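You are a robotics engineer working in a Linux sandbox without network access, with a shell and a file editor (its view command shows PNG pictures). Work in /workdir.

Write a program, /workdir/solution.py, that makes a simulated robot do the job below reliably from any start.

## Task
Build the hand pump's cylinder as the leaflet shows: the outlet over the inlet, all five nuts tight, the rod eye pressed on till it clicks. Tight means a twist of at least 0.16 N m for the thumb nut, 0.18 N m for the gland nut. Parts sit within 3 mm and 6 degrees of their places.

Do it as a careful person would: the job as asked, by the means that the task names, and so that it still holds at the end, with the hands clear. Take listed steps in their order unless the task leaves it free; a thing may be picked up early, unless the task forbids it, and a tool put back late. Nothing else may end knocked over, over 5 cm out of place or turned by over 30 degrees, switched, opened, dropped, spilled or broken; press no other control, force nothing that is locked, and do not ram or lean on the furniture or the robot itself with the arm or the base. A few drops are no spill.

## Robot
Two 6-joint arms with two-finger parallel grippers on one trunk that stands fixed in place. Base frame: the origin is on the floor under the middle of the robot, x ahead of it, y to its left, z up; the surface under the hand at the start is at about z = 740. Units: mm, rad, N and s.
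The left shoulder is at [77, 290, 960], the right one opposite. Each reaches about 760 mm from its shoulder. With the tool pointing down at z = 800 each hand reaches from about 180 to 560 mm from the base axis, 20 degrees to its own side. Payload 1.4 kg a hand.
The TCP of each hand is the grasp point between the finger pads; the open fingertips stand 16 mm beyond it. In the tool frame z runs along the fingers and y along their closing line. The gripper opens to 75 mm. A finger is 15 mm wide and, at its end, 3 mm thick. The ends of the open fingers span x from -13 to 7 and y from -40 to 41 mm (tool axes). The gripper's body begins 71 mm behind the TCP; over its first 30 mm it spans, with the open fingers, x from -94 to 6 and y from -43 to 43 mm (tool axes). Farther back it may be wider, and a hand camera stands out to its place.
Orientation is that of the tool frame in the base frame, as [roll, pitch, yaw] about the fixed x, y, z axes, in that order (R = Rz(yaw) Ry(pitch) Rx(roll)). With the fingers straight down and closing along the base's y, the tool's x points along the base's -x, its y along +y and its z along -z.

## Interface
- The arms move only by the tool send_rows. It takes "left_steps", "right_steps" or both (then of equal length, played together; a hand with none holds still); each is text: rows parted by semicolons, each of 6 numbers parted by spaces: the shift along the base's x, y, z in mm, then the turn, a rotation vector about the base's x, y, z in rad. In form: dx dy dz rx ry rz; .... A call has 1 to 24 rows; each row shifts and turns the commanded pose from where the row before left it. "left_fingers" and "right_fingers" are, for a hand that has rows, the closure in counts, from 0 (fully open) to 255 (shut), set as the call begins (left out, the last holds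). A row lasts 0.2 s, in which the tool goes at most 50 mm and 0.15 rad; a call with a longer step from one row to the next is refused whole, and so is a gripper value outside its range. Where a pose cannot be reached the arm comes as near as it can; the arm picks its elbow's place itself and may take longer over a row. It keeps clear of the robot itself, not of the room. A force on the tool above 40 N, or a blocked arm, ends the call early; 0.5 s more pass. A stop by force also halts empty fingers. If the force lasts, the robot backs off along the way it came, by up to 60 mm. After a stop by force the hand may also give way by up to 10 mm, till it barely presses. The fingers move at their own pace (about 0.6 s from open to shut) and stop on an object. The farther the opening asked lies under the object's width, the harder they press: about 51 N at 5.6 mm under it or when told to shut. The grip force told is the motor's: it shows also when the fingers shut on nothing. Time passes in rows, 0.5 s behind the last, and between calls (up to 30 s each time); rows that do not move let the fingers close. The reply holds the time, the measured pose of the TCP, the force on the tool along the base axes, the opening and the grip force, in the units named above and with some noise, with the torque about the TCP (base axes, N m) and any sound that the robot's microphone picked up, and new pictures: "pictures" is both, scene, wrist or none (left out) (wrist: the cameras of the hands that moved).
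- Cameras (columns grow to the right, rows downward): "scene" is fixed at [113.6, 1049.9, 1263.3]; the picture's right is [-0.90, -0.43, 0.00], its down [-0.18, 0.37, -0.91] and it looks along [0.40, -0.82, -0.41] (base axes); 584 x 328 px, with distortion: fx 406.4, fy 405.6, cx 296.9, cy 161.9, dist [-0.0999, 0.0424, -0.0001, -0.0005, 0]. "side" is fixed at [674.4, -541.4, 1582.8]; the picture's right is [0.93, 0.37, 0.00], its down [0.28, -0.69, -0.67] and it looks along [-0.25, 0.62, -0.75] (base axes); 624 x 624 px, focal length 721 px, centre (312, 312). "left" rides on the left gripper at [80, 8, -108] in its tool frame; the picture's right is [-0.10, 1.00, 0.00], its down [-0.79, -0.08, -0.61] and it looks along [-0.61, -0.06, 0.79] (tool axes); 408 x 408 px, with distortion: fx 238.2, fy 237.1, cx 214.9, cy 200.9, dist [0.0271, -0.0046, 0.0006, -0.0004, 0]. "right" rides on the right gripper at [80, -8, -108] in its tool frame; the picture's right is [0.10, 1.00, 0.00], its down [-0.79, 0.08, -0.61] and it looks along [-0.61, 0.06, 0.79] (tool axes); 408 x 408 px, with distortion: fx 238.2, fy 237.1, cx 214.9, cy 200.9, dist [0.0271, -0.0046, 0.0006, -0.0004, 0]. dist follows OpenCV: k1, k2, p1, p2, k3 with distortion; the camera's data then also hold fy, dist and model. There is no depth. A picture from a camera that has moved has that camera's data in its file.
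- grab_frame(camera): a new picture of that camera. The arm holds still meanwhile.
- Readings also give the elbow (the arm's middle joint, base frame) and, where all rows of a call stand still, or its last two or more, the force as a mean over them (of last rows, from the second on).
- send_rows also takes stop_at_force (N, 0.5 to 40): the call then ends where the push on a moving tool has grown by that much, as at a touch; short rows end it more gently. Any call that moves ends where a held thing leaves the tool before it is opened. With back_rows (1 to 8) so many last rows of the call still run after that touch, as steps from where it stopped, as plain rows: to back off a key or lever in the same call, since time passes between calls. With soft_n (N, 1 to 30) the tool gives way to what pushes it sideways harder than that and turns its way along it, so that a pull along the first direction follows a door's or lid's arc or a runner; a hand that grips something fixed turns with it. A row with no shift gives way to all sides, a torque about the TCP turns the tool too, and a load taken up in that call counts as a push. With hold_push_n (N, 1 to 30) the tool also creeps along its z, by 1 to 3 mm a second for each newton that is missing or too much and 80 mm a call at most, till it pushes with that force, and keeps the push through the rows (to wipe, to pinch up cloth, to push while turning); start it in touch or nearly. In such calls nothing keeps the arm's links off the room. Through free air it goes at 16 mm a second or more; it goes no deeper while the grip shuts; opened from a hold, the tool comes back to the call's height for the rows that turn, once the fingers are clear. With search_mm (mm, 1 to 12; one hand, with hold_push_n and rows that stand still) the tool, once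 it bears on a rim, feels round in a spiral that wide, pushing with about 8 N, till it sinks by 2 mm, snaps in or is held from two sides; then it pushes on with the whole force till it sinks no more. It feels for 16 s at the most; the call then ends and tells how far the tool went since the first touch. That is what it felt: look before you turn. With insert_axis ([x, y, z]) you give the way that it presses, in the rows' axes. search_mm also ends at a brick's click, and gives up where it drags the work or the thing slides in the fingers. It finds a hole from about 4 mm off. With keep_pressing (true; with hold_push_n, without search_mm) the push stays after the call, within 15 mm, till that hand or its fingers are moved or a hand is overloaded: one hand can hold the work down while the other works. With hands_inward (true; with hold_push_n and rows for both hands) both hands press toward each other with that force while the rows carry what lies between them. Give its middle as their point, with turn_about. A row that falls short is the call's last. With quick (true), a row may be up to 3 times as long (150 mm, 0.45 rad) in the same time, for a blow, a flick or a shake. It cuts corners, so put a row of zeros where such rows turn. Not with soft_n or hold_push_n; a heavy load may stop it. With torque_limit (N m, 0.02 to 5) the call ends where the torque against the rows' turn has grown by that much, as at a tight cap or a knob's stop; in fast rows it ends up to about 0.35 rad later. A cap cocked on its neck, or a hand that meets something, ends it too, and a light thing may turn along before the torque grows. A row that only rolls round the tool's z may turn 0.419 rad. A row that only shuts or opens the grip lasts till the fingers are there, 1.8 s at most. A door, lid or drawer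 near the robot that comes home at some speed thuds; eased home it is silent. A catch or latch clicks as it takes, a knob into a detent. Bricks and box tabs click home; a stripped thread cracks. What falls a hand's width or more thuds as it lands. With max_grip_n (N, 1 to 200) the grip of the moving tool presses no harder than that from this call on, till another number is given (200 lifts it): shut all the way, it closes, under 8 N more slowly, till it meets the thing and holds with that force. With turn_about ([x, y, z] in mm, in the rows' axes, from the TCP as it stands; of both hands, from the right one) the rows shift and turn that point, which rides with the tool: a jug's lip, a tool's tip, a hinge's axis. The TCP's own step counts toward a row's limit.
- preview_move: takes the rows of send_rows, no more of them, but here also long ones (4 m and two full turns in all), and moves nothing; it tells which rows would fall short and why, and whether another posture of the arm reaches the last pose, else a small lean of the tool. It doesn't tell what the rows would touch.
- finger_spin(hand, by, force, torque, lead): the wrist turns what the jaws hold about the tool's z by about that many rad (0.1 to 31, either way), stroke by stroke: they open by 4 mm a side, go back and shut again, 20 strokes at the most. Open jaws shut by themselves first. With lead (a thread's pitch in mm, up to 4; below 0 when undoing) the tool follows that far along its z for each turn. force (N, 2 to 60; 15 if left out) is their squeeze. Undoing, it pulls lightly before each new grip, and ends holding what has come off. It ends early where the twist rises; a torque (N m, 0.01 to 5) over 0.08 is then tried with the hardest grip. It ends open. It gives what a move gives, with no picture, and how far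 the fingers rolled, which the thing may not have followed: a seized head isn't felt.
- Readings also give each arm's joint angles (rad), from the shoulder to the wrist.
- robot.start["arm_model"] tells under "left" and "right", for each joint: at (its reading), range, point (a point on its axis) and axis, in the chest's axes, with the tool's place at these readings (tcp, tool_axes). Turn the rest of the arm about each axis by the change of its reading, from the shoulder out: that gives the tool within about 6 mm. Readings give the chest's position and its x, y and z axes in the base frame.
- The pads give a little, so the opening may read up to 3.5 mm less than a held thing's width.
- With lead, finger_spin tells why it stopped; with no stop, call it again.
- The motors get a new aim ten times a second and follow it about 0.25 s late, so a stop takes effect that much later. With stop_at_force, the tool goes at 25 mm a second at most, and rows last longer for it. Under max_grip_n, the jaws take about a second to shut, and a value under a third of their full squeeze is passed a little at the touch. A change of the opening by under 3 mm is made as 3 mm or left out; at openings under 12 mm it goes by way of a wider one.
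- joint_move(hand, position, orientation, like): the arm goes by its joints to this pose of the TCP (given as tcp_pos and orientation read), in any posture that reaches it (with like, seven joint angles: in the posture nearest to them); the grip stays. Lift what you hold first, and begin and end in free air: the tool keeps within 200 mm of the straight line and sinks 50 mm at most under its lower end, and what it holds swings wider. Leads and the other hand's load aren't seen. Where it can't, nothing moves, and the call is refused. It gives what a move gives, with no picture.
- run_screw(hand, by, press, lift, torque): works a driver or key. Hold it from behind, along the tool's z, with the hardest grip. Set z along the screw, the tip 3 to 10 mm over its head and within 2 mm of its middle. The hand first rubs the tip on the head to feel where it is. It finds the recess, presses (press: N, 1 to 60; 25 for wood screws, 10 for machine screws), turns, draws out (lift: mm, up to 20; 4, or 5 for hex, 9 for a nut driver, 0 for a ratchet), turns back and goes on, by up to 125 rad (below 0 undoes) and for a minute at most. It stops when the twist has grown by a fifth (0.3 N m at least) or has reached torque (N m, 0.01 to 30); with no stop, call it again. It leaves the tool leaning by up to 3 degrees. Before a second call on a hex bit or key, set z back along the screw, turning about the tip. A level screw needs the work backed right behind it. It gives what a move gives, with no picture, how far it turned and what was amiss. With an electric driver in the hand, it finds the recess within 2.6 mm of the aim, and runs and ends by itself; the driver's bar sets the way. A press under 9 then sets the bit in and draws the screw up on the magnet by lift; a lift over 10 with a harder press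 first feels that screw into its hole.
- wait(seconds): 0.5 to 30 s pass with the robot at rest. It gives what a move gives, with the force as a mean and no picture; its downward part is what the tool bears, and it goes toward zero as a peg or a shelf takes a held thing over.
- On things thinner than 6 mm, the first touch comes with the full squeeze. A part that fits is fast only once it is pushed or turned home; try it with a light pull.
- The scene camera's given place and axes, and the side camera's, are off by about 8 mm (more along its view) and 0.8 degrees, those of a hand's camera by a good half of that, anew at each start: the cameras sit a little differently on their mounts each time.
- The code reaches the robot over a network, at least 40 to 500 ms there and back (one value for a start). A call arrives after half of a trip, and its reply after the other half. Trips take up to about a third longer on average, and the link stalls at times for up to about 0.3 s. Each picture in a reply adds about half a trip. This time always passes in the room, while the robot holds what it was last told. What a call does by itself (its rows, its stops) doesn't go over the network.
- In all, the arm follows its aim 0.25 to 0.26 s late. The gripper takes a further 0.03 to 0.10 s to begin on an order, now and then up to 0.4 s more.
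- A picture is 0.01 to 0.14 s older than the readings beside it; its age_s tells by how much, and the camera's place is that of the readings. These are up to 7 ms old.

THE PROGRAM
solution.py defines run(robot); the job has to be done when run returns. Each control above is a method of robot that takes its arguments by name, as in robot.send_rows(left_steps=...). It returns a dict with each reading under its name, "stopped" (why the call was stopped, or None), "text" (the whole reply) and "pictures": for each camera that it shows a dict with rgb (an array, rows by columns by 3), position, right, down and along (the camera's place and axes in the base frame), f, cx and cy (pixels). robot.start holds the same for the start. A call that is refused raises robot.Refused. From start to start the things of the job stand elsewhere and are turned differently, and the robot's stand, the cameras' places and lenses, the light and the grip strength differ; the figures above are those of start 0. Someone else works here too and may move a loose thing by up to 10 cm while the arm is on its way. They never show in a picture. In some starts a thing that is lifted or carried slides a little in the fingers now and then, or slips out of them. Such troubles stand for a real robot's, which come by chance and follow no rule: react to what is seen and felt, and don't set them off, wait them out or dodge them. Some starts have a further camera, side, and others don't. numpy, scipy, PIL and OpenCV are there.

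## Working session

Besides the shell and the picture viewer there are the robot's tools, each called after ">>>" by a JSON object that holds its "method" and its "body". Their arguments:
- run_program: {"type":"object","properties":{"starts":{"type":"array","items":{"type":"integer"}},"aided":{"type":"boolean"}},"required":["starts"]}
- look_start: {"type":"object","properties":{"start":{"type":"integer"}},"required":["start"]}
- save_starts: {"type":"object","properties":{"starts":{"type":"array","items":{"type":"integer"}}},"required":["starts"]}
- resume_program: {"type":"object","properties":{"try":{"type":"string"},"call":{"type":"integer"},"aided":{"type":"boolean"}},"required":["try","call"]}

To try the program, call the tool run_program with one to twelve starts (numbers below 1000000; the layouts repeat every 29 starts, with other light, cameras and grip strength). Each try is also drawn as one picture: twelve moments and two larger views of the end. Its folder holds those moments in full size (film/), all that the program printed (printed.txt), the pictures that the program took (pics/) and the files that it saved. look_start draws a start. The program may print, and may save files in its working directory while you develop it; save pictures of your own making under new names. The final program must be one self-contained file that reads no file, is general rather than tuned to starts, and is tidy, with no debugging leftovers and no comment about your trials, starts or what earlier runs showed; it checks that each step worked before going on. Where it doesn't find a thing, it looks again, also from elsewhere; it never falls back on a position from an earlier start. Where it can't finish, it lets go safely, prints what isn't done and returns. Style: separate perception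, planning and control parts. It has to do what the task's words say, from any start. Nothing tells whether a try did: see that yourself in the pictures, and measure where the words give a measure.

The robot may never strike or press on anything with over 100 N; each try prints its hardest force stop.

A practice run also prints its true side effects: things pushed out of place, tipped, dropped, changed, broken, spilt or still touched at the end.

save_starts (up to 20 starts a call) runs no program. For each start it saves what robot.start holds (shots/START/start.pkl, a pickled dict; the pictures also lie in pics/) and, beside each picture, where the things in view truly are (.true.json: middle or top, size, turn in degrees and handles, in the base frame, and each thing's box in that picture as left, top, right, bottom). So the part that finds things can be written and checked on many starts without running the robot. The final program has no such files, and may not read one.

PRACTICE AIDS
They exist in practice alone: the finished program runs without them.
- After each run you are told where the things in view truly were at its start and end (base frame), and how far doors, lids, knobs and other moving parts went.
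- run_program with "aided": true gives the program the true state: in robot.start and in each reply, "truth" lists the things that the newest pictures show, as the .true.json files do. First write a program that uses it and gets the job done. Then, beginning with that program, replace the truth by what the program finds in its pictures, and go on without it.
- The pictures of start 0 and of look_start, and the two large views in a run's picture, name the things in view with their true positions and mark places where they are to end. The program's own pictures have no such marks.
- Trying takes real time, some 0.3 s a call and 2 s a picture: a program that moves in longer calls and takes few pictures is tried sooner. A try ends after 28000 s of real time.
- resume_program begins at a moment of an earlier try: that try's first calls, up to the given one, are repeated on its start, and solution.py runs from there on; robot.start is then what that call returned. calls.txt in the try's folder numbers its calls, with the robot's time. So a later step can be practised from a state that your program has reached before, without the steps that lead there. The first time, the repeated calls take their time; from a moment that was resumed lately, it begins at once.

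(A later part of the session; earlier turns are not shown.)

View /workdir/v/a.png

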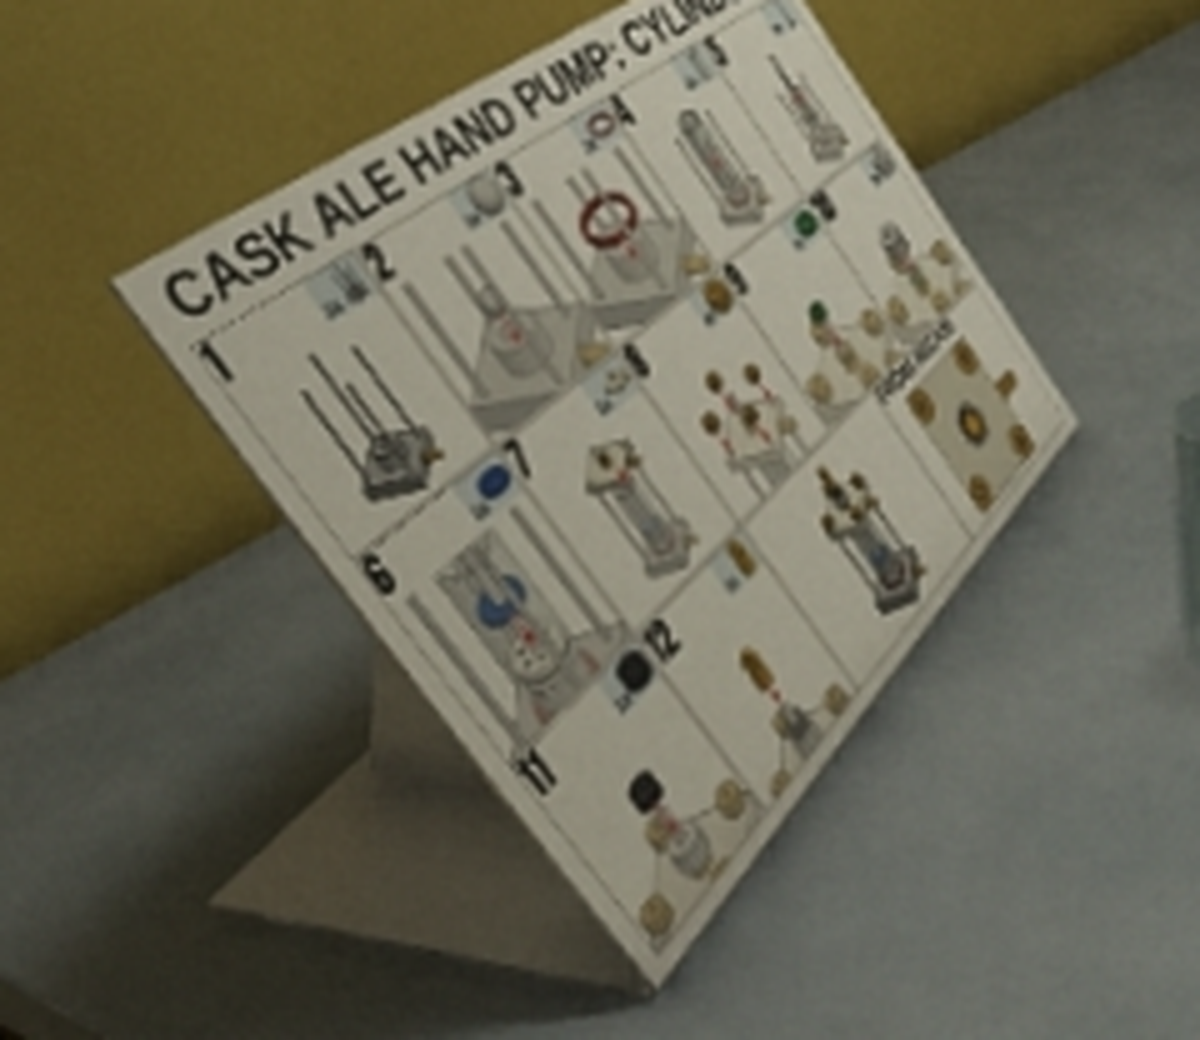

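View /workdir/v/b.png

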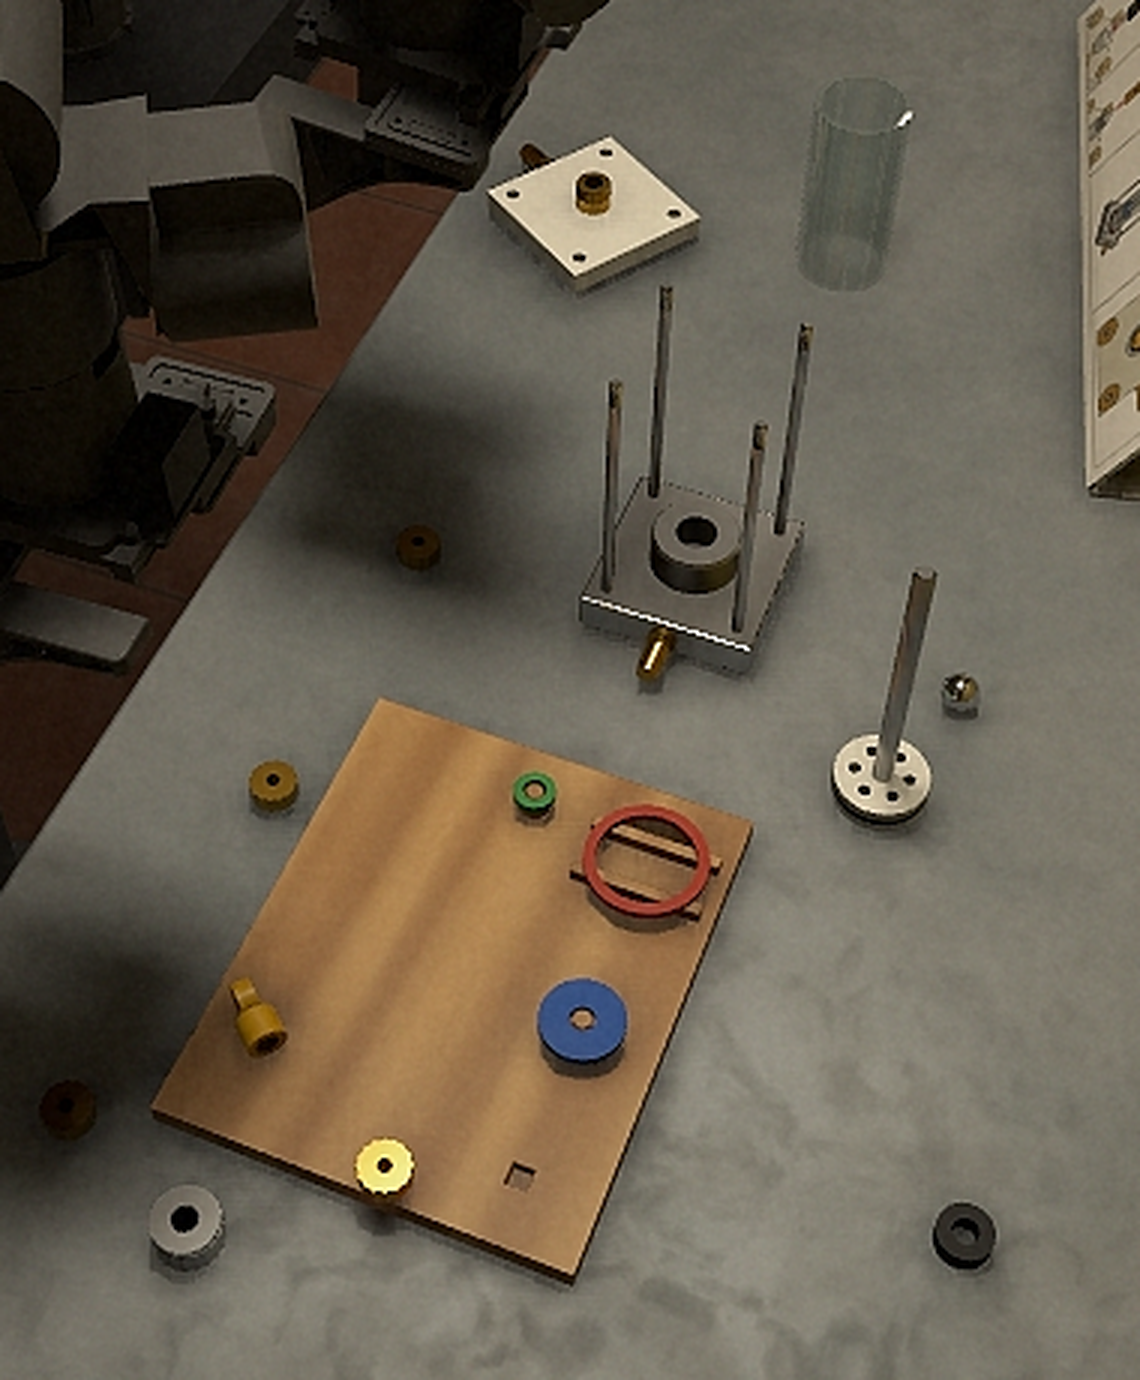

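```bash
cd /workdir; cat > truth.py <<'E'
import json,glob
def things(s):
    out=[]
    for f in glob.glob(f'shots/{s}/pics/*.true.json'):
        for t in json.load(open(f))['things']:
            if not any(o['name']==t['name'] and o['centre']==t['centre'] for o in out): out.append(t)
    return out
E
python3 -c "
from truth import *
names=['cylinder foot','parts board','valve ball','barrel seal','clear barrel','pump piston','valve disc','cylinder head','gland seal','gland nut','rubber buffer','rod eye','thumb nut']
for n in names:
    print('==',n)
    for s in range(31):
        ts=[t for t in things(s) if t['name']==n]
        print(s,' | '.join(f\"{t['centre'][0]:.0f},{t['centre'][1]:.0f},{t['centre'][2]:.0f} y{t['yaw']:.0f} t{t['tilt']}\" for t in ts), set(tuple(t['size']) for t in ts) if s<3 else '',end='   ;  ' if n!='thumb nut' else '\n')
    print()
print(set(t['name'] for s in range(40) for t in things(s)))
print(set((t['name'],tuple(t['size'])) for s in range(40) for t in things(s)))
"
python3 -c "
from PIL import Image
for k in range(3):
    W=Image.new('RGB',(4*480,3*480))
    for i in range(12):
        s=k*12+i
        W.paste(Image.open(f'shots/{s}/pics/000_side.png').resize((480,480)),((i%4)*480,(i//4)*480))
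    W.save(f'v/side{k}.png')
"
```

```text
== cylinder foot
0 494,121,824 y-90 t0 {(115.0, 90.0, 168.0)}   ;  1 520,9,824 y-124 t0 {(115.0, 90.0, 168.0)}   ;  2 501,246,824 y-76 t0 {(115.0, 90.0, 168.0)}   ;  3 511,4,824 y-89 t0    ;  4 470,210,824 y-80 t0    ;  5 501,-87,824 y-103 t0    ;  6 510,119,824 y-83 t0    ;  7 502,37,824 y-86 t0    ;  8 474,157,824 y-76 t0    ;  9 469,246,824 y-76 t0    ;  10 472,-125,824 y-100 t0    ;  11 428,75,824 y-58 t0    ;  12 477,148,824 y-76 t0    ;  13 504,190,824 y-84 t0    ;  14 506,63,824 y-88 t0    ;  15 541,31,824 y-126 t0    ;  16 525,103,824 y-75 t0    ;  17 483,-119,824 y-100 t0    ;  18 519,64,824 y-121 t0    ;  19 494,23,824 y-81 t0    ;  20 525,69,824 y-91 t0    ;  21 408,71,824 y-57 t0    ;  22 506,-115,824 y-99 t0    ;  23 482,140,824 y-75 t0    ;  24 552,-6,824 y-105 t0    ;  25 533,34,824 y-100 t0    ;  26 375,228,824 y-90 t0    ;  27 497,15,824 y-93 t0    ;  28 468,182,824 y-80 t0    ;  29 494,121,824 y-90 t0    ;  30 520,9,824 y-124 t0    ;  
== parts board
0 472,-112,752 y-90 t0 {(230.0, 190.0, 24.0)}   ;  1 373,-173,752 y-124 t0 {(230.0, 190.0, 24.0)}   ;  2 537,16,752 y-76 t0 {(230.0, 190.0, 24.0)}   ;  3 457,-212,752 y-81 t0    ;  4 492,-22,752 y-80 t0    ;  5 428,-308,752 y-103 t0    ;  6 449,-134,752 y-88 t0    ;  7 500,-197,752 y-86 t0    ;  8 454,-114,752 y-92 t0    ;  9 466,-14,752 y-75 t0    ;  10 410,-350,752 y-100 t0    ;  11 533,-133,752 y-58 t0    ;  12 512,-83,752 y-76 t0    ;  13 492,-13,752 y-88 t0    ;  14 503,-159,752 y-90 t0    ;  15 413,-156,752 y-125 t0    ;  16 544,-158,752 y-56 t0    ;  17 340,-301,752 y-105 t0    ;  18 396,-121,752 y-121 t0    ;  19 510,-210,752 y-81 t0    ;  20 486,-176,752 y-93 t0    ;  21 561,-160,752 y-43 t0    ;  22 461,-326,752 y-98 t0    ;  23 475,-110,752 y-79 t0    ;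  24 473,-226,752 y-105 t0    ;  25 473,-192,752 y-100 t0    ;  26 361,-30,752 y-87 t0    ;  27 460,-220,752 y-96 t0    ;  28 489,-50,752 y-80 t0    ;  29 472,-112,752 y-90 t0    ;  30 373,-173,752 y-124 t0    ;  
== valve ball
0 638,112,749 y-70 t0 {(19.0, 19.0, 19.0)}   ;  1 265,-294,749 y142 t0 {(19.0, 19.0, 19.0)}   ;  2 389,28,749 y-73 t0 {(19.0, 19.0, 19.0)}   ;  3 449,-328,761 y-60 t0    ;  4 384,-120,749 y-14 t0    ;  5 419,-120,749 y61 t0    ;  6 373,29,749 y-102 t0    ;  7 360,-228,749 y23 t0    ;  8 338,38,749 y146 t0    ;  9 617,97,749 y-1 t0    ;  10 547,-299,749 y-67 t0    ;  11 382,-136,749 y64 t0    ;  12 649,-208,749 y-68 t0    ;  13 374,-133,749 y-141 t0    ;  14 351,-164,749 y4 t0    ;  15 338,-298,749 y-25 t0    ;  16 691,-69,749 y16 t0    ;  17 632,-135,749 y161 t0    ;  18 525,-157,749 y-167 t0    ;  19 420,-121,761 y-40 t0    ;  20 420,-80,761 y125 t0    ;  21 320,-99,749 y-59 t0    ;  22 297,-380,749 y-157 t0    ;  23 681,-149,749 y-3 t0    ;  24 460,-264,761 y50 t0    ;  25 600,-216,749 y-62 t0    ;  26 371,-73,761 y-136 t0    ;  27 406,-70,749 y-81 t0    ;  28 477,-220,749 y165 t0    ;  29 638,112,749 y-70 t0    ;  30 265,-294,749 y142 t0    ;  
== barrel seal
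0 531,-42,762 y0 t0 {(57.0, 57.0, 4.0)}   ;  1 460,-147,762 y-34 t0 {(57.0, 57.0, 4.0)}   ;  2 576,97,762 y14 t0 {(57.0, 57.0, 4.0)}   ;  3 503,-134,762 y9 t0    ;  4 536,57,762 y10 t0    ;  5 501,-254,762 y-13 t0    ;  6 504,-62,762 y2 t0    ;  7 553,-122,762 y4 t0    ;  8 515,-46,762 y-2 t0    ;  9 504,69,762 y15 t0    ;  10 480,-292,762 y-10 t0    ;  11 546,-43,762 y32 t0    ;  12 552,-1,762 y14 t0    ;  13 547,60,762 y2 t0    ;  14 561,-89,762 y0 t0    ;  15 501,-132,762 y-35 t0    ;  16 552,-67,762 y34 t0    ;  17 414,-248,762 y-15 t0    ;  18 481,-91,762 y-31 t0    ;  19 557,-132,762 y9 t0    ;  20 548,-110,762 y-3 t0    ;  21 549,-70,762 y47 t0    ;  22 528,-265,762 y-8 t0    ;  23 518,-30,762 y11 t0    ;  24 547,-173,762 y-15 t0    ;  25 543,-133,762 y-10 t0    ;  26 415,43,762 y3 t0    ;  27 525,-157,762 y-6 t0    ;  28 534,29,762 y10 t0    ;  29 531,-42,762 y0 t0    ;  30 460,-147,762 y-34 t0    ;  
== clear barrel
0 494,402,797 y-146 t0 {(54.0, 54.0, 115.0)}   ;  1 649,147,797 y-151 t0 {(54.0, 54.0, 115.0)}   ;  2 526,435,797 y45 t0 {(54.0, 54.0, 115.0)}   ;  3 726,-41,797 y16 t0    ;  4 319,309,797 y-166 t0    ;  5 639,60,797 y-27 t0    ;  6 629,257,797 y-173 t0    ;  7 575,338,797 y5 t0    ;  8 423,320,797 y148 t0    ;  9 422,414,797 y-37 t0    ;  10 575,63,797 y24 t0    ;  11 333,388,797 y101 t0    ;  12 415,404,797 y-151 t0    ;  13 485,332,797 y127 t0    ;  14 602,415,797 y110 t0    ;  15 788,122,797 y110 t0    ;  16 673,190,797 y13 t0    ;  17 532,115,797 y128 t0    ;  18 374,132,797 y89 t0    ;  19 480,178,797 y122 t0    ;  20 657,192,797 y-8 t0    ;  21 261,-43,797 y-53 t0    ;  22 662,7,797 y-27 t0    ;  23 517,518,797 y-35 t0    ;  24 543,156,797 y-107 t0    ;  25 577,193,797 y159 t0    ;  26 407,551,797 y-161 t0    ;  27 479,183,797 y41 t0    ;  28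 464,362,797 y-130 t0    ;  29 495,401,797 y-146 t0    ;  30 649,147,797 y-151 t0    ;  
== pump piston
0 616,47,821 y-174 t0 {(45.0, 45.0, 163.0)}   ;  1 715,352,821 y44 t0 {(45.0, 45.0, 163.0)}   ;  2 312,577,821 y157 t0 {(45.0, 45.0, 163.0)}   ;  3 407,288,821 y-148 t0    ;  4 492,474,821 y106 t0    ;  5 415,93,821 y-85 t0    ;  6 488,346,821 y130 t0    ;  7 577,243,821 y-27 t0    ;  8 267,297,821 y-71 t0    ;  9 527,463,821 y-40 t0    ;  10 549,181,821 y107 t0    ;  11 502,170,821 y-138 t0    ;  12 266,367,821 y-85 t0    ;  13 365,251,821 y3 t0    ;  14 583,317,821 y76 t0    ;  15 550,226,821 y150 t0    ;  16 486,260,821 y158 t0    ;  17 686,170,821 y-101 t0    ;  18 595,178,821 y21 t0    ;  19 466,332,821 y-140 t0    ;  20 499,181,821 y-89 t0    ;  21 261,389,821 y-51 t0    ;  22 464,45,821 y-93 t0    ;  23 585,321,821 y58 t0    ;  24 592,213,821 y-9 t0    ;  25 691,218,821 y-168 t0    ;  26 521,286,821 y180 t0    ;  27 666,90,821 y119 t0    ;  28 459,456,821 y171 t0    ;  29 616,47,821 y-174 t0    ;  30 715,352,821 y44 t0    ;  
== valve disc
0 532,-127,762 y0 t0 {(38.0, 38.0, 4.0)}   ;  1 414,-219,762 y-34 t0 {(38.0, 38.0, 4.0)}   ;  2 599,15,762 y14 t0 {(38.0, 38.0, 4.0)}   ;  3 518,-217,762 y9 t0    ;  4 553,-26,762 y10 t0    ;  5 483,-337,762 y-13 t0    ;  6 509,-147,762 y2 t0    ;  7 561,-207,762 y4 t0    ;  8 514,-131,762 y-2 t0    ;  9 528,-13,762 y15 t0    ;  10 466,-376,762 y-10 t0    ;  11 592,-115,762 y32 t0    ;  12 574,-83,762 y14 t0    ;  13 553,-25,762 y2 t0    ;  14 563,-174,762 y0 t0    ;  15 454,-203,762 y-35 t0    ;  16 602,-136,762 y34 t0    ;  17 394,-331,762 y-15 t0    ;  18 440,-165,762 y-31 t0    ;  19 572,-215,762 y9 t0    ;  20 545,-195,762 y-3 t0    ;  21 613,-127,762 y47 t0    ;  22 518,-349,762 y-8 t0    ;  23 536,-113,762 y11 t0    ;  24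 527,-256,762 y-15 t0    ;  25 530,-217,762 y-10 t0    ;  26 422,-41,762 y3 t0    ;  27 518,-242,762 y-6 t0    ;  28 551,-54,762 y10 t0    ;  29 532,-127,762 y0 t0    ;  30 414,-219,762 y-34 t0    ;  
== cylinder head
0 338,382,757 y146 t0 {(115.0, 90.0, 35.0)}   ;  1 484,187,757 y26 t0 {(115.0, 90.0, 35.0)}   ;  2 384,369,757 y112 t0 {(115.0, 90.0, 35.0)}   ;  3 370,68,757 y-164 t0    ;  4 344,465,757 y-45 t0    ;  5 589,201,757 y-142 t0    ;  6 337,305,757 y124 t0    ;  7 345,225,757 y-111 t0    ;  8 350,436,757 y160 t0    ;  9 284,406,757 y-89 t0    ;  10 312,-57,757 y148 t0    ;  11 334,-20,757 y-123 t0    ;  12 375,263,757 y-149 t0    ;  13 451,469,757 y26 t0    ;  14 462,265,757 y-60 t0    ;  15 630,357,757 y168 t0    ;  16 324,299,757 y-98 t0    ;  17 404,142,757 y-103 t0    ;  18 652,329,757 y-126 t0    ;  19 342,205,757 y128 t0    ;  20 462,341,757 y93 t0    ;  21 276,232,757 y166 t0    ;  22 444,164,757 y-14 t0    ;  23 398,346,757 y12 t0    ;  24 738,188,757 y-121 t0    ;  25 396,229,757 y76 t0    ;  26 351,408,757 y-161 t0    ;  27 468,365,757 y84 t0    ;  28 293,268,757 y-57 t0    ;  29 339,382,757 y146 t0    ;  30 484,187,757 y26 t0    ;  
== gland seal
0 471,-27,762 y0 t0 {(20.0, 20.0, 5.0)}   ;  1 419,-101,762 y-34 t0 {(20.0, 20.0, 5.0)}   ;  2 515,98,762 y14 t0 {(20.0, 20.0, 5.0)}   ;  3 442,-128,762 y9 t0    ;  4 474,61,762 y10 t0    ;  5 446,-225,762 y-13 t0    ;  6 444,-49,762 y2 t0    ;  7 492,-112,762 y4 t0    ;  8 455,-29,762 y-2 t0    ;  9 442,68,762 y15 t0    ;  10 423,-266,762 y-10 t0    ;  11 487,-62,762 y32 t0    ;  12 490,0,762 y14 t0    ;  13 487,72,762 y2 t0    ;  14 501,-74,762 y0 t0    ;  15 460,-86,762 y-35 t0    ;  16 494,-89,762 y34 t0    ;  17 360,-218,762 y-15 t0    ;  18 437,-47,762 y-31 t0    ;  19 495,-126,762 y9 t0    ;  20 489,-91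,762 y-3 t0    ;  21 497,-104,762 y47 t0    ;  22 471,-242,762 y-8 t0    ;  23 457,-27,762 y11 t0    ;  24 493,-143,762 y-15 t0    ;  25 486,-107,762 y-10 t0    ;  26 354,55,762 y3 t0    ;  27 468,-135,762 y-6 t0    ;  28 473,33,762 y10 t0    ;  29 471,-27,762 y0 t0    ;  30 419,-101,762 y-34 t0    ;  
== gland nut
0 415,-265,748 y58 t0 {(30.0, 30.0, 17.0)}   ;  1 463,-289,748 y33 t0 {(30.0, 30.0, 17.0)}   ;  2 433,121,755 y-155 t30 {(30.0, 30.0, 17.0)}   ;  3 399,-105,760 y-76 t0    ;  4 624,70,748 y138 t0    ;  5 579,-377,748 y85 t0    ;  6 409,192,748 y75 t0    ;  7 517,-61,748 y-9 t0    ;  8 321,178,748 y-31 t0    ;  9 397,327,748 y-35 t0    ;  10 609,-195,748 y140 t0    ;  11 465,-176,760 y-131 t0    ;  12 581,238,748 y-49 t0    ;  13 403,70,760 y23 t0    ;  14 399,142,748 y46 t0    ;  15 476,72,748 y149 t0    ;  16 402,-94,748 y-135 t0    ;  17 426,-462,748 y-41 t180    ;  18 267,-62,748 y-139 t0    ;  19 576,62,748 y-36 t0    ;  20 632,-98,748 y132 t0    ;  21 488,171,748 y-38 t0    ;  22 388,-2,748 y-20 t0    ;  23 552,-176,760 y-112 t0    ;  24 486,-334,760 y168 t0    ;  25 317,-232,748 y-111 t0    ;  26 539,133,748 y156 t0    ;  27 457,-299,760 y-78 t0    ;  28 575,-198,748 y125 t0    ;  29 415,-266,748 y58 t0    ;  30 463,-289,748 y33 t0    ;  
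== rubber buffer
0 706,-151,745 y75 t0 {(24.0, 24.0, 10.0)}   ;  1 310,1,745 y-111 t0 {(24.0, 24.0, 10.0)}   ;  2 372,254,745 y19 t0 {(24.0, 24.0, 10.0)}   ;  3 661,-19,745 y-58 t0    ;  4 553,218,745 y103 t0    ;  5 289,-204,745 y74 t0    ;  6 425,97,745 y-88 t0    ;  7 420,-163,757 y24 t0    ;  8 713,-111,745 y78 t0    ;  9 456,152,745 y-75 t0    ;  10 324,-162,745 y-14 t0    ;  11 553,-319,745 y173 t0    ;  12 421,-102,757 y-73 t0    ;  13 643,140,745 y-13 t0    ;  14 401,-216,752 y71 t46    ;  15 347,-239,757 y125 t0    ;  16 655,89,745 y-137 t0    ;  17 306,-419,752 y-178 t44    ;  18 427,-268,752 y-158 t48    ;  19 587,8,745 y-141 t0    ;  20 723,-160,745 y-117 t0    ;  21 483,-342,745 y116 t0    ;  22 431,-49,745 y37 t0    ;  23 721,-23,745 y1 t0    ;  24 617,-80,745 y-12 t0    ;  25 417,-14,745 y168 t0    ;  26 199,60,745 y130 t0    ;  27 397,13,745 y-23 t0    ;  28 421,-240,745 y-55 t0    ;  29 706,-151,745 y75 t0    ;  30 310,1,745 y-111 t0    ;  
== rod eye
0 401,-175,761 y140 t90 {(18.0, 18.0, 32.0)}   ;  1 237,-180,749 y-42 t90 {(18.0, 18.0, 32.0)}   ;  2 625,-103,749 y-74 t90 {(18.0, 18.0, 32.0)}   ;  3 345,-180,749 y-12 t90    ;  4 483,21,761 y-39 t90    ;  5 333,-250,755 y-175 t62    ;  6 645,-82,749 y178 t90    ;  7 370,-149,749 y0 t90    ;  8 379,1,761 y-21 t90    ;  9 564,194,749 y-81 t90    ;  10 526,-433,749 y-9 t90    ;  11 672,-228,749 y-139 t90    ;  12 413,-12,761 y-58 t90    ;  13 624,87,749 y1 t90    ;  14 560,-22,748 y140 t99    ;  15 431,17,749 y-52 t90    ;  16 505,-237,761 y131 t90    ;  17 575,-299,749 y47 t90    ;  18 592,-133,749 y-109 t90    ;  19 635,-251,749 y-170 t90    ;  20 340,-185,749 y-71 t90    ;  21 521,-14,749 y-121 t90    ;  22 350,-440,749 y-34 t90    ;  23 645,-17,749 y-172 t90    ;  24 428,-373,749 y-68 t90    ;  25 401,-89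,761 y-102 t90    ;  26 374,-151,756 y-85 t57    ;  27 457,-379,749 y-6 t90    ;  28 660,-14,749 y93 t90    ;  29 400,-176,761 y140 t90    ;  30 237,-180,749 y-42 t90    ;  
== thumb nut
0 353,-60,747 y-4 t0 | 345,-239,747 y-176 t0 | 482,-219,759 y160 t0 | 357,100,747 y-175 t0 {(23.0, 23.0, 14.0)}
1 321,-322,747 y-63 t0 | 426,-360,747 y-167 t0 | 526,-268,747 y-68 t0 | 259,-118,747 y68 t0 {(23.0, 23.0, 14.0)}
2 658,-38,751 y-120 t50 | 407,280,747 y-78 t0 | 360,169,747 y-33 t0 | 436,47,759 y-131 t0 {(23.0, 23.0, 14.0)}
3 528,-371,747 y-139 t0 | 395,-228,759 y145 t0 | 666,-216,747 y10 t0 | 384,-44,747 y-5 t0 
4 601,-164,747 y8 t0 | 534,-185,747 y-146 t0 | 344,30,747 y71 t0 | 393,97,747 y-90 t0 
5 560,-199,747 y-45 t0 | 563,-291,747 y52 t0 | 369,-136,747 y-136 t0 | 346,-44,747 y-38 t0 
6 562,225,747 y-157 t0 | 632,68,747 y-33 t0 | 418,146,747 y-157 t0 | 338,117,747 y176 t0 
7 419,1,747 y-37 t0 | 676,-147,747 y52 t0 | 380,-100,747 y-177 t0 | 631,-334,747 y11 t0 
8 428,17,747 y-21 t0 | 602,35,747 y-10 t0 | 334,120,747 y74 t0 | 534,17,747 y137 t0 
9 281,300,747 y-142 t0 | 383,156,747 y-36 t0 | 668,-3,747 y64 t0 | 622,-132,747 y30 t0 
10 421,24,747 y90 t0 | 549,-48,747 y179 t0 | 281,-441,747 y18 t0 | 276,-339,747 y146 t0 
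11 514,-202,759 y-35 t0 | 610,0,747 y-91 t0 | 399,-198,747 y-88 t0 | 573,78,747 y141 t0 
12 642,-157,750 y129 t43 | 363,-75,747 y111 t0 | 675,-118,747 y-99 t0 | 369,88,747 y6 t0 
13 667,-76,747 y85 t0 | 618,228,747 y-109 t0 | 648,37,747 y-65 t0 | 464,-216,747 y-86 t0 
14 627,-309,747 y137 t0 | 392,-308,747 y-91 t0 | 381,49,747 y29 t0 | 670,-118,747 y-139 t0 
15 624,128,747 y-60 t0 | 546,-205,747 y144 t0 | 426,88,747 y-158 t0 | 403,-262,759 y82 t0 
16 374,52,747 y-7 t0 | 423,172,747 y-178 t0 | 392,123,747 y79 t0 | 693,-31,747 y-174 t0 
17 330,-367,759 y-43 t0 | 532,-18,747 y-158 t0 | 278,-466,747 y-151 t0 | 323,-115,747 y-35 t0 
18 339,-275,747 y128 t0 | 219,-89,747 y43 t0 | 242,-184,747 y-156 t0 | 563,-30,747 y174 t0 
19 631,-68,747 y1 t0 | 333,43,747 y177 t0 | 405,-325,747 y-82 t0 | 485,-265,759 y101 t0 
20 363,170,747 y-123 t0 | 450,125,747 y180 t0 | 560,-324,747 y71 t180 | 461,-329,747 y-78 t0 
21 417,-257,747 y50 t0 | 597,-309,747 y-178 t0 | 391,-178,747 y-102 t0 | 456,-308,747 y-99 t0 
22 496,-23,747 y-127 t0 | 464,-482,747 y176 t0 | 600,-281,747 y-76 t0 | 382,-164,747 y50 t0 
23 570,214,747 y-57 t0 | 384,109,747 y-108 t0 | 401,163,747 y-151 t0 | 423,47,747 y-85 t0 
24 493,-93,747 y81 t0 | 294,-299,747 y-32 t0 | 498,-396,747 y178 t0 | 646,-148,747 y-14 t0 
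25 615,-84,747 y69 t0 | 407,67,747 y46 t0 | 470,-47,747 y3 t0 | 576,-312,747 y94 t0 
26 347,126,747 y96 t0 | 506,-69,747 y87 t0 | 239,246,747 y70 t0 | 222,-40,747 y-83 t0 
27 592,-225,747 y-99 t0 | 576,52,747 y-59 t0 | 308,-180,747 y145 t0 | 318,-95,747 y-41 t0 
28 474,88,747 y-120 t0 | 451,-85,759 y109 t0 | 375,-185,747 y-19 t0 | 625,28,747 y-179 t0 
29 353,-60,747 y-4 t0 | 345,-239,747 y-176 t0 | 482,-219,759 y160 t0 | 357,100,747 y-175 t0 
30 321,-322,747 y-63 t0 | 426,-360,747 y-167 t0 | 526,-268,747 y-68 t0 | 259,-118,747 y68 t0 

{'rubber buffer', 'parts board', 'clear barrel', 'thumb nut', 'cylinder foot', 'gland seal', 'cylinder head', 'valve disc', 'rod eye', 'gland nut', 'barrel seal', 'pump piston', 'valve ball'}
{('thumb nut', (23.0, 23.0, 14.0)), ('cylinder head', (115.0, 90.0, 35.0)), ('rod eye', (18.0, 18.0, 32.0)), ('valve ball', (19.0, 19.0, 19.0)), ('valve disc', (38.0, 38.0, 4.0)), ('cylinder foot', (115.0, 90.0, 168.0)), ('pump piston', (45.0, 45.0, 163.0)), ('gland nut', (30.0, 30.0, 17.0)), ('clear barrel', (54.0, 54.0, 115.0)), ('parts board', (230.0, 190.0, 24.0)), ('gland seal', (20.0, 20.0, 5.0)), ('barrel seal', (57.0, 57.0, 4.0)), ('rubber buffer', (24.0, 24.0, 10.0))}
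```

View /workdir/v/side0.png

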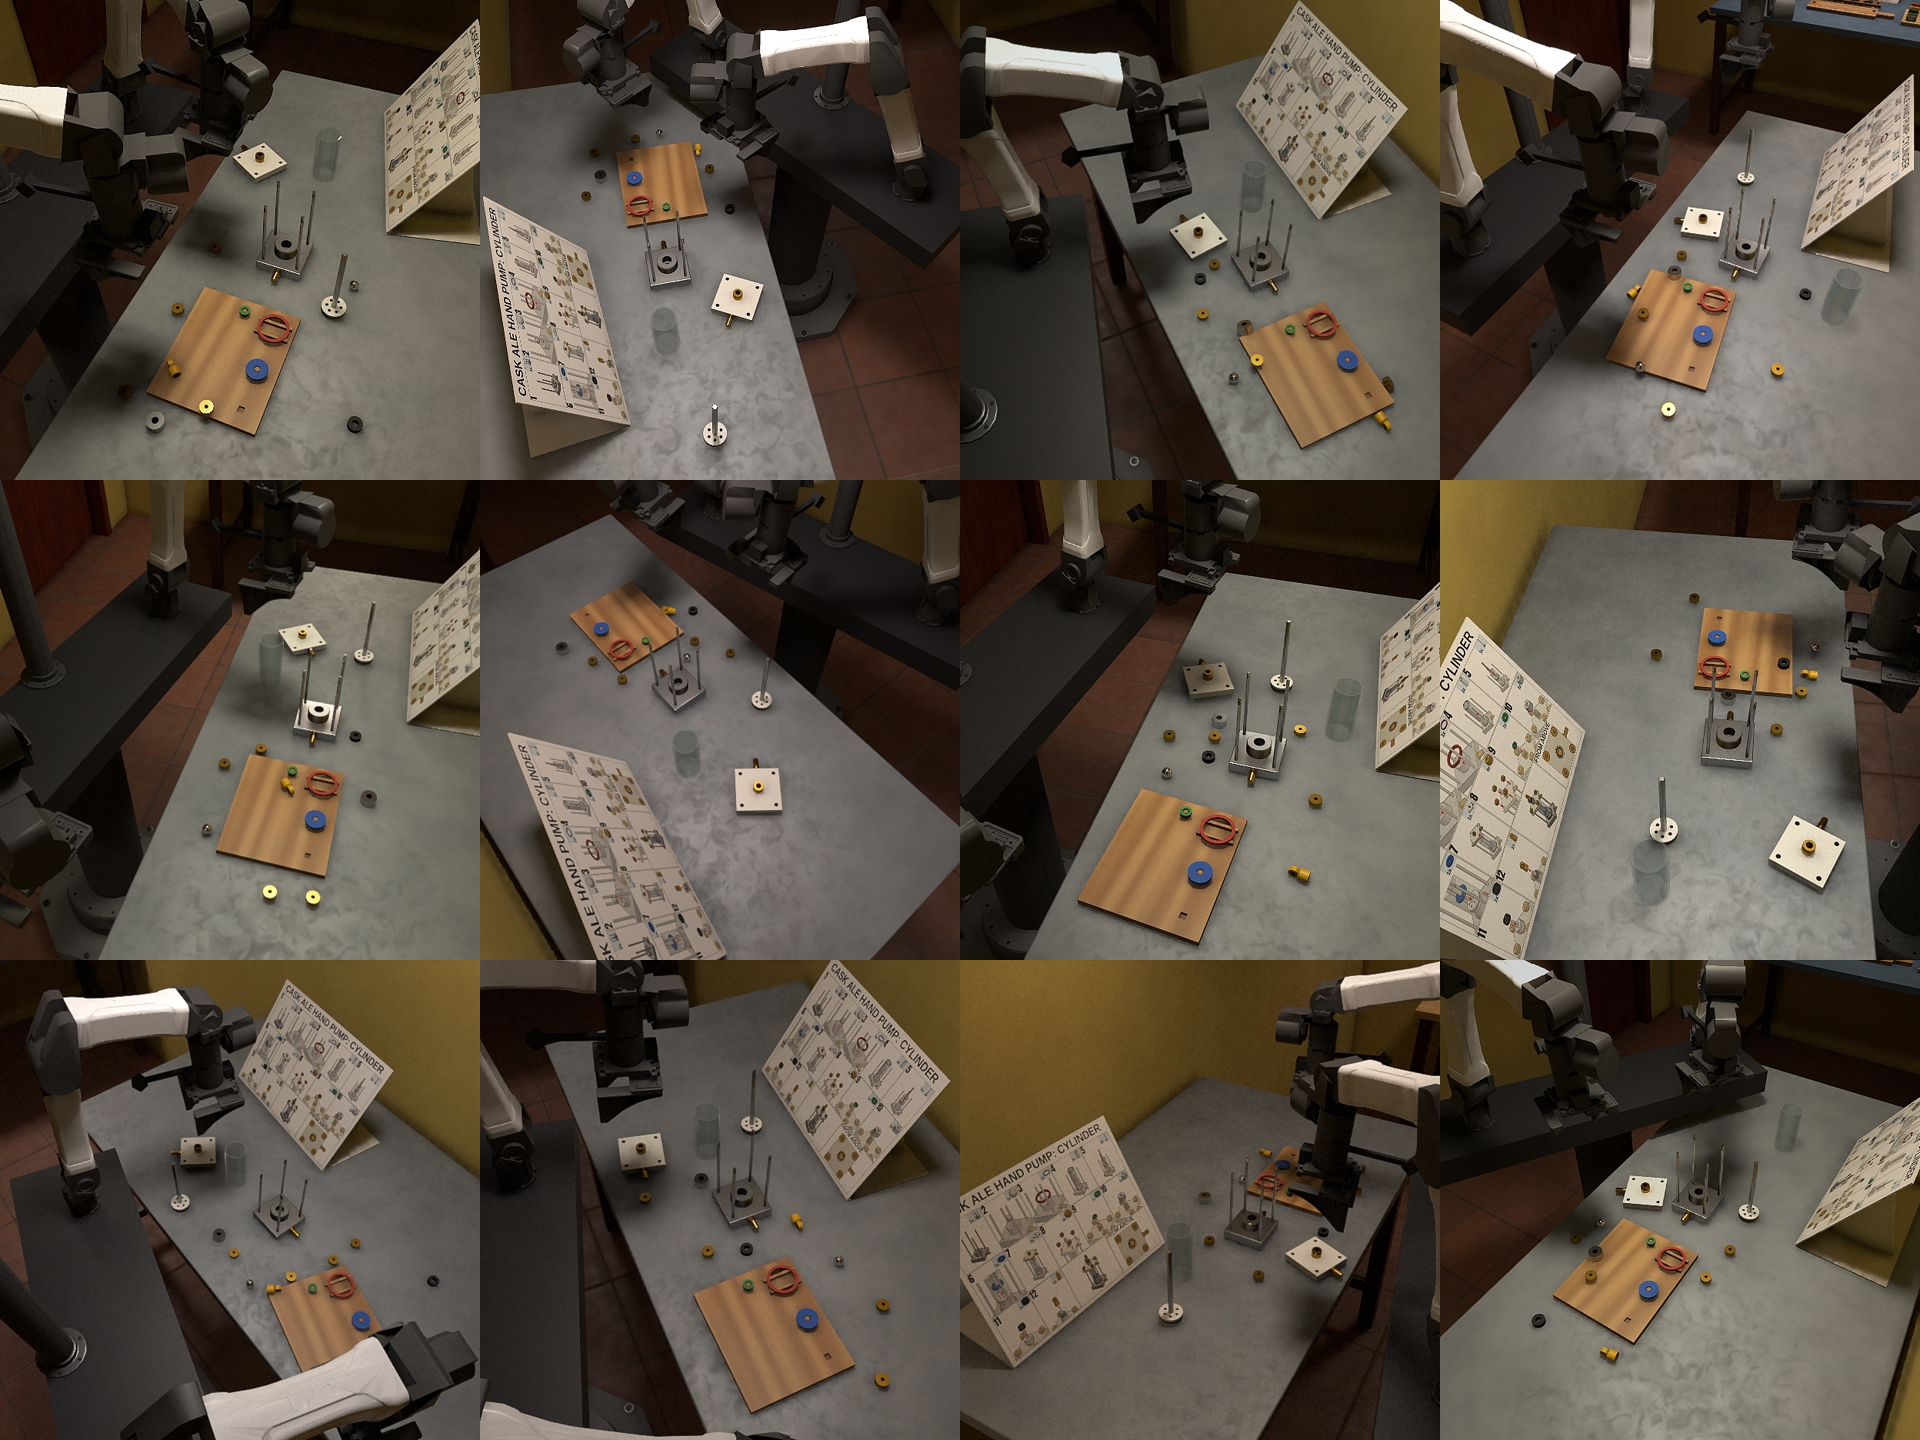

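```bash
cd /workdir; cat > solution.py <<'E'
import numpy as np, time, os, pickle
from scipy.spatial.transform import Rotation as Rot
def Rtool(yaw,pitch):
    R0=np.diag([-1.,1,-1])
    return Rot.from_euler('z',yaw).as_matrix()@Rot.from_euler('y',-pitch).as_matrix()@R0
class A:
    def __init__(s,robot,h):
        s.r=robot;s.h=h;s.p=np.array(robot.start[h+'_tcp_pos']);s.R=Rot.from_euler('xyz',robot.start[h+'_orientation']).as_matrix()
    def go(s,p,R,pic='wrist',**k):
        d=np.array(p)-s.p; w=Rot.from_matrix(R@s.R.T).as_rotvec()
        n=int(max(1,np.ceil(np.linalg.norm(d)/30),np.ceil(np.linalg.norm(w)/0.12)))
        rows=[' '.join(f'{v:.5f}' for v in np.r_[d,w]/n)]*n
        t=time.time()
        print(s.r.preview_move(**{s.h+'_steps':';'.join(rows)}))
        o=s.r.send_rows(**{s.h+'_steps':';'.join(rows)},pictures=pic,**k)
        s.p=np.array(p,float);s.R=R
        print('cmd',np.round(p,1),np.round(Rot.from_matrix(R).as_euler('xyz'),3),'real',time.time()-t);print(o['text']); print({k:v for k,v in o.items() if k not in('text','pictures')})
        return o
def run(robot):
    print([m for m in dir(robot) if not m.startswith('_')])
    L=A(robot,'left')
    L.go([420,300,1000],Rtool(0,0.3))
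    L.go([560,400,1000],Rtool(0.1,0.3))
    L.go([620,420,980],Rtool(0.1,0.35))
    L.go([620,520,980],Rtool(0.1,0.35))
    L.go([620,330,980],Rtool(0.1,0.35))
    L.go([640,330,900],Rtool(0.1,0.35))
    L.go([640,520,900],Rtool(0.1,0.35))
    t=time.time();o=robot.grab_frame(camera='side');print(time.time()-t,o.keys(),o['text'])
    t=time.time();o=robot.wait(seconds=10);print(time.time()-t,o.keys(),o['text'])
E
```

```text
(no output)
```

>>> {"method": "run_program", "body": {"starts": [0], "aided": true}}

```text
start 0: the program ran to its end; ended at 25 s after 16 calls; force stops 1, the hardest at 40 N; side effects: none; picture: runs/003_start0/film.png
truly, at the start (base frame, mm): valve ball middle [638.0, 112.0, 749.0], turned -70.0 degrees; barrel seal middle [531.0, -42.0, 762.0], turned 0.0 degrees; clear barrel middle [494.0, 402.0, 797.0], turned -146.0 degrees; pump piston middle [616.0, 47.0, 821.0], turned -174.0 degrees; valve disc middle [532.0, -127.0, 762.0], turned 0.0 degrees; cylinder head middle [338.0, 382.0, 757.0], turned 146.0 degrees; gland seal middle [471.0, -27.0, 762.0], turned 0.0 degrees; rubber buffer middle [706.0, -151.0, 745.0], turned 75.0 degrees; thumb nut middle [353.0, -60.0, 747.0], turned -4.0 degrees; thumb nut middle [345.0, -239.0, 747.0], turned -176.0 degrees; thumb nut middle [482.0, -219.0, 759.0], turned 160.0 degrees; thumb nut middle [357.0, 100.0, 747.0], turned -175.0 degrees; gland nut middle [415.0, -265.0, 748.0], turned 58.0 degrees; rod eye middle [401.0, -175.0, 761.0], turned 140.0 degrees; cylinder foot middle [494.0, 121.0, 824.0], turned -90.0 degrees; parts board middle [472.0, -112.0, 752.0], turned -90.0 degrees
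truly, at the end (base frame, mm): valve ball middle [638.0, 112.0, 749.0], turned -70.0 degrees; barrel seal middle [531.0, -42.0, 762.0], turned 0.0 degrees; clear barrel middle [494.0, 402.0, 797.0], turned -146.0 degrees; pump piston middle [616.0, 47.0, 821.0], turned -174.0 degrees; valve disc middle [532.0, -127.0, 762.0], turned 0.0 degrees; cylinder head middle [338.0, 382.0, 757.0], turned 146.0 degrees; gland seal middle [471.0, -27.0, 762.0], turned 0.0 degrees; rubber buffer middle [706.0, -151.0, 745.0], turned 75.0 degrees; thumb nut middle [353.0, -60.0, 747.0], turned -4.0 degrees; thumb nut middle [345.0, -239.0, 747.0], turned -176.0 degrees; thumb nut middle [482.0, -219.0, 759.0], turned 160.0 degrees; thumb nut middle [357.0, 100.0, 747.0], turned -175.0 degrees; gland nut middle [415.0, -265.0, 748.0], turned 58.0 degrees; rod eye middle [401.0, -175.0, 761.0], turned 140.0 degrees; pump leaflet middle [714.0, 497.0, 873.0], turned -77.0 degrees; parts board middle [472.0, -112.0, 752.0], turned -90.0 degrees
'thumb nut', 'centre': [353.0, -60.0, 747.0], 'size': [23.0, 23.0, 14.0], 'yaw': -4.0, 'tilt': 0, 'foot_top_z': [740.0, 754.0]}, {'name': 'thumb nut', 'centre': [345.0, -239.0, 747.0], 'size': [23.0, 23.0, 14.0], 'yaw': -176.0, 'tilt': 0, 'foot_top_z': [740.0, 754.0]}, {'name': 'thumb nut', 'centre': [482.0, -219.0, 759.0], 'size': [23.0, 23.0, 14.0], 'yaw': 160.0, 'tilt': 0, 'foot_top_z': [752.0, 766.0]}, {'name': 'thumb nut', 'centre': [357.0, 100.0, 747.0], 'size': [23.0, 23.0, 14.0], 'yaw': -175.0, 'tilt': 0, 'foot_top_z': [740.0, 754.0]}, {'name': 'gland nut', 'centre': [415.0, -265.0, 748.0], 'size': [30.0, 30.0, 17.0], 'yaw': 58.0, 'tilt': 0, 'foot_top_z': [740.0, 757.0]}, {'name': 'rod eye', 'centre': [401.0, -175.0, 761.0], 'size': [18.0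, 18.0, 32.0], 'yaw': 140.0, 'tilt': 90, 'foot_top_z': [752.0, 770.0]}, {'name': 'pump leaflet', 'centre': [714.0, 497.0, 873.0], 'size': [420.0, 193.0, 265.0], 'yaw': -77.0, 'tilt': 0, 'foot_top_z': [740.0, 1005.0]}, {'name': 'parts board', 'centre': [472.0, -112.0, 752.0], 'size': [230.0, 190.0, 24.0], 'yaw': -90.0, 'tilt': 0, 'foot_top_z': [740.0, 764.0]}]}
1.0482873916625977 dict_keys(['stopped', 'text', 'taken', 'truth', 'pictures']) taken
7.4616734981536865 dict_keys(['stopped', 'text', 'clock', 'left_tcp_pos', 'left_orientation', 'left_force', 'left_mean force', 'left_wrist_torque', 'left_grip_width', 'left_gripper_force', 'left_joint angles', 'left_elbow', 'right_tcp_pos', 'right_orientation', 'right_force', 'right_mean force', 'right_wrist_torque', 'right_grip_width', 'right_gripper_force', 'right_joint angles', 'right_elbow', 'chest position', 'chest axes', 'stops so far', 'truth', 'pictures']) clock: 24.8
left_tcp_pos: [534.2, 395.9, 937.5]
left_orientation: [3.122, 0.27, -3.063]
left_force: [-3.6, -0.6, -0.7]
left_mean force: [-4.32, -0.89, -1.32]
left_wrist_torque: [0.02, 0.02, 0.05]
left_grip_width: 75.1
left_gripper_force: 0.0
left_joint angles: [-0.194, 0.817, 0.0, 0.834, 1.22, 1.559, -0.11]
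left_elbow: [269.0, 340.9, 1141.1]
right_tcp_pos: [300.4, -141.5, 969.5]
right_orientation: [3.135, -0.005, -3.131]
right_force: [1.1, 0.2, 0.6]
right_mean force: [-0.08, -0.07, -0.02]
right_wrist_torque: [-0.01, -0.02, -0.05]
right_grip_width: 75.1
right_gripper_force: 0.1
right_joint angles: [0.506, 0.206, 0.0, 1.641, 1.297, 1.562, 0.496]
right_elbow: [125.1, -264.0, 1218.1]
chest position: [-0.0, -0.0, 960.0]
chest axes: [[1.0, 0.0, 0.0], [0.0, 1.0, 0.0], [0.0, 0.0, 1.0]]
stops so far: 1, the hardest at 40 N
```

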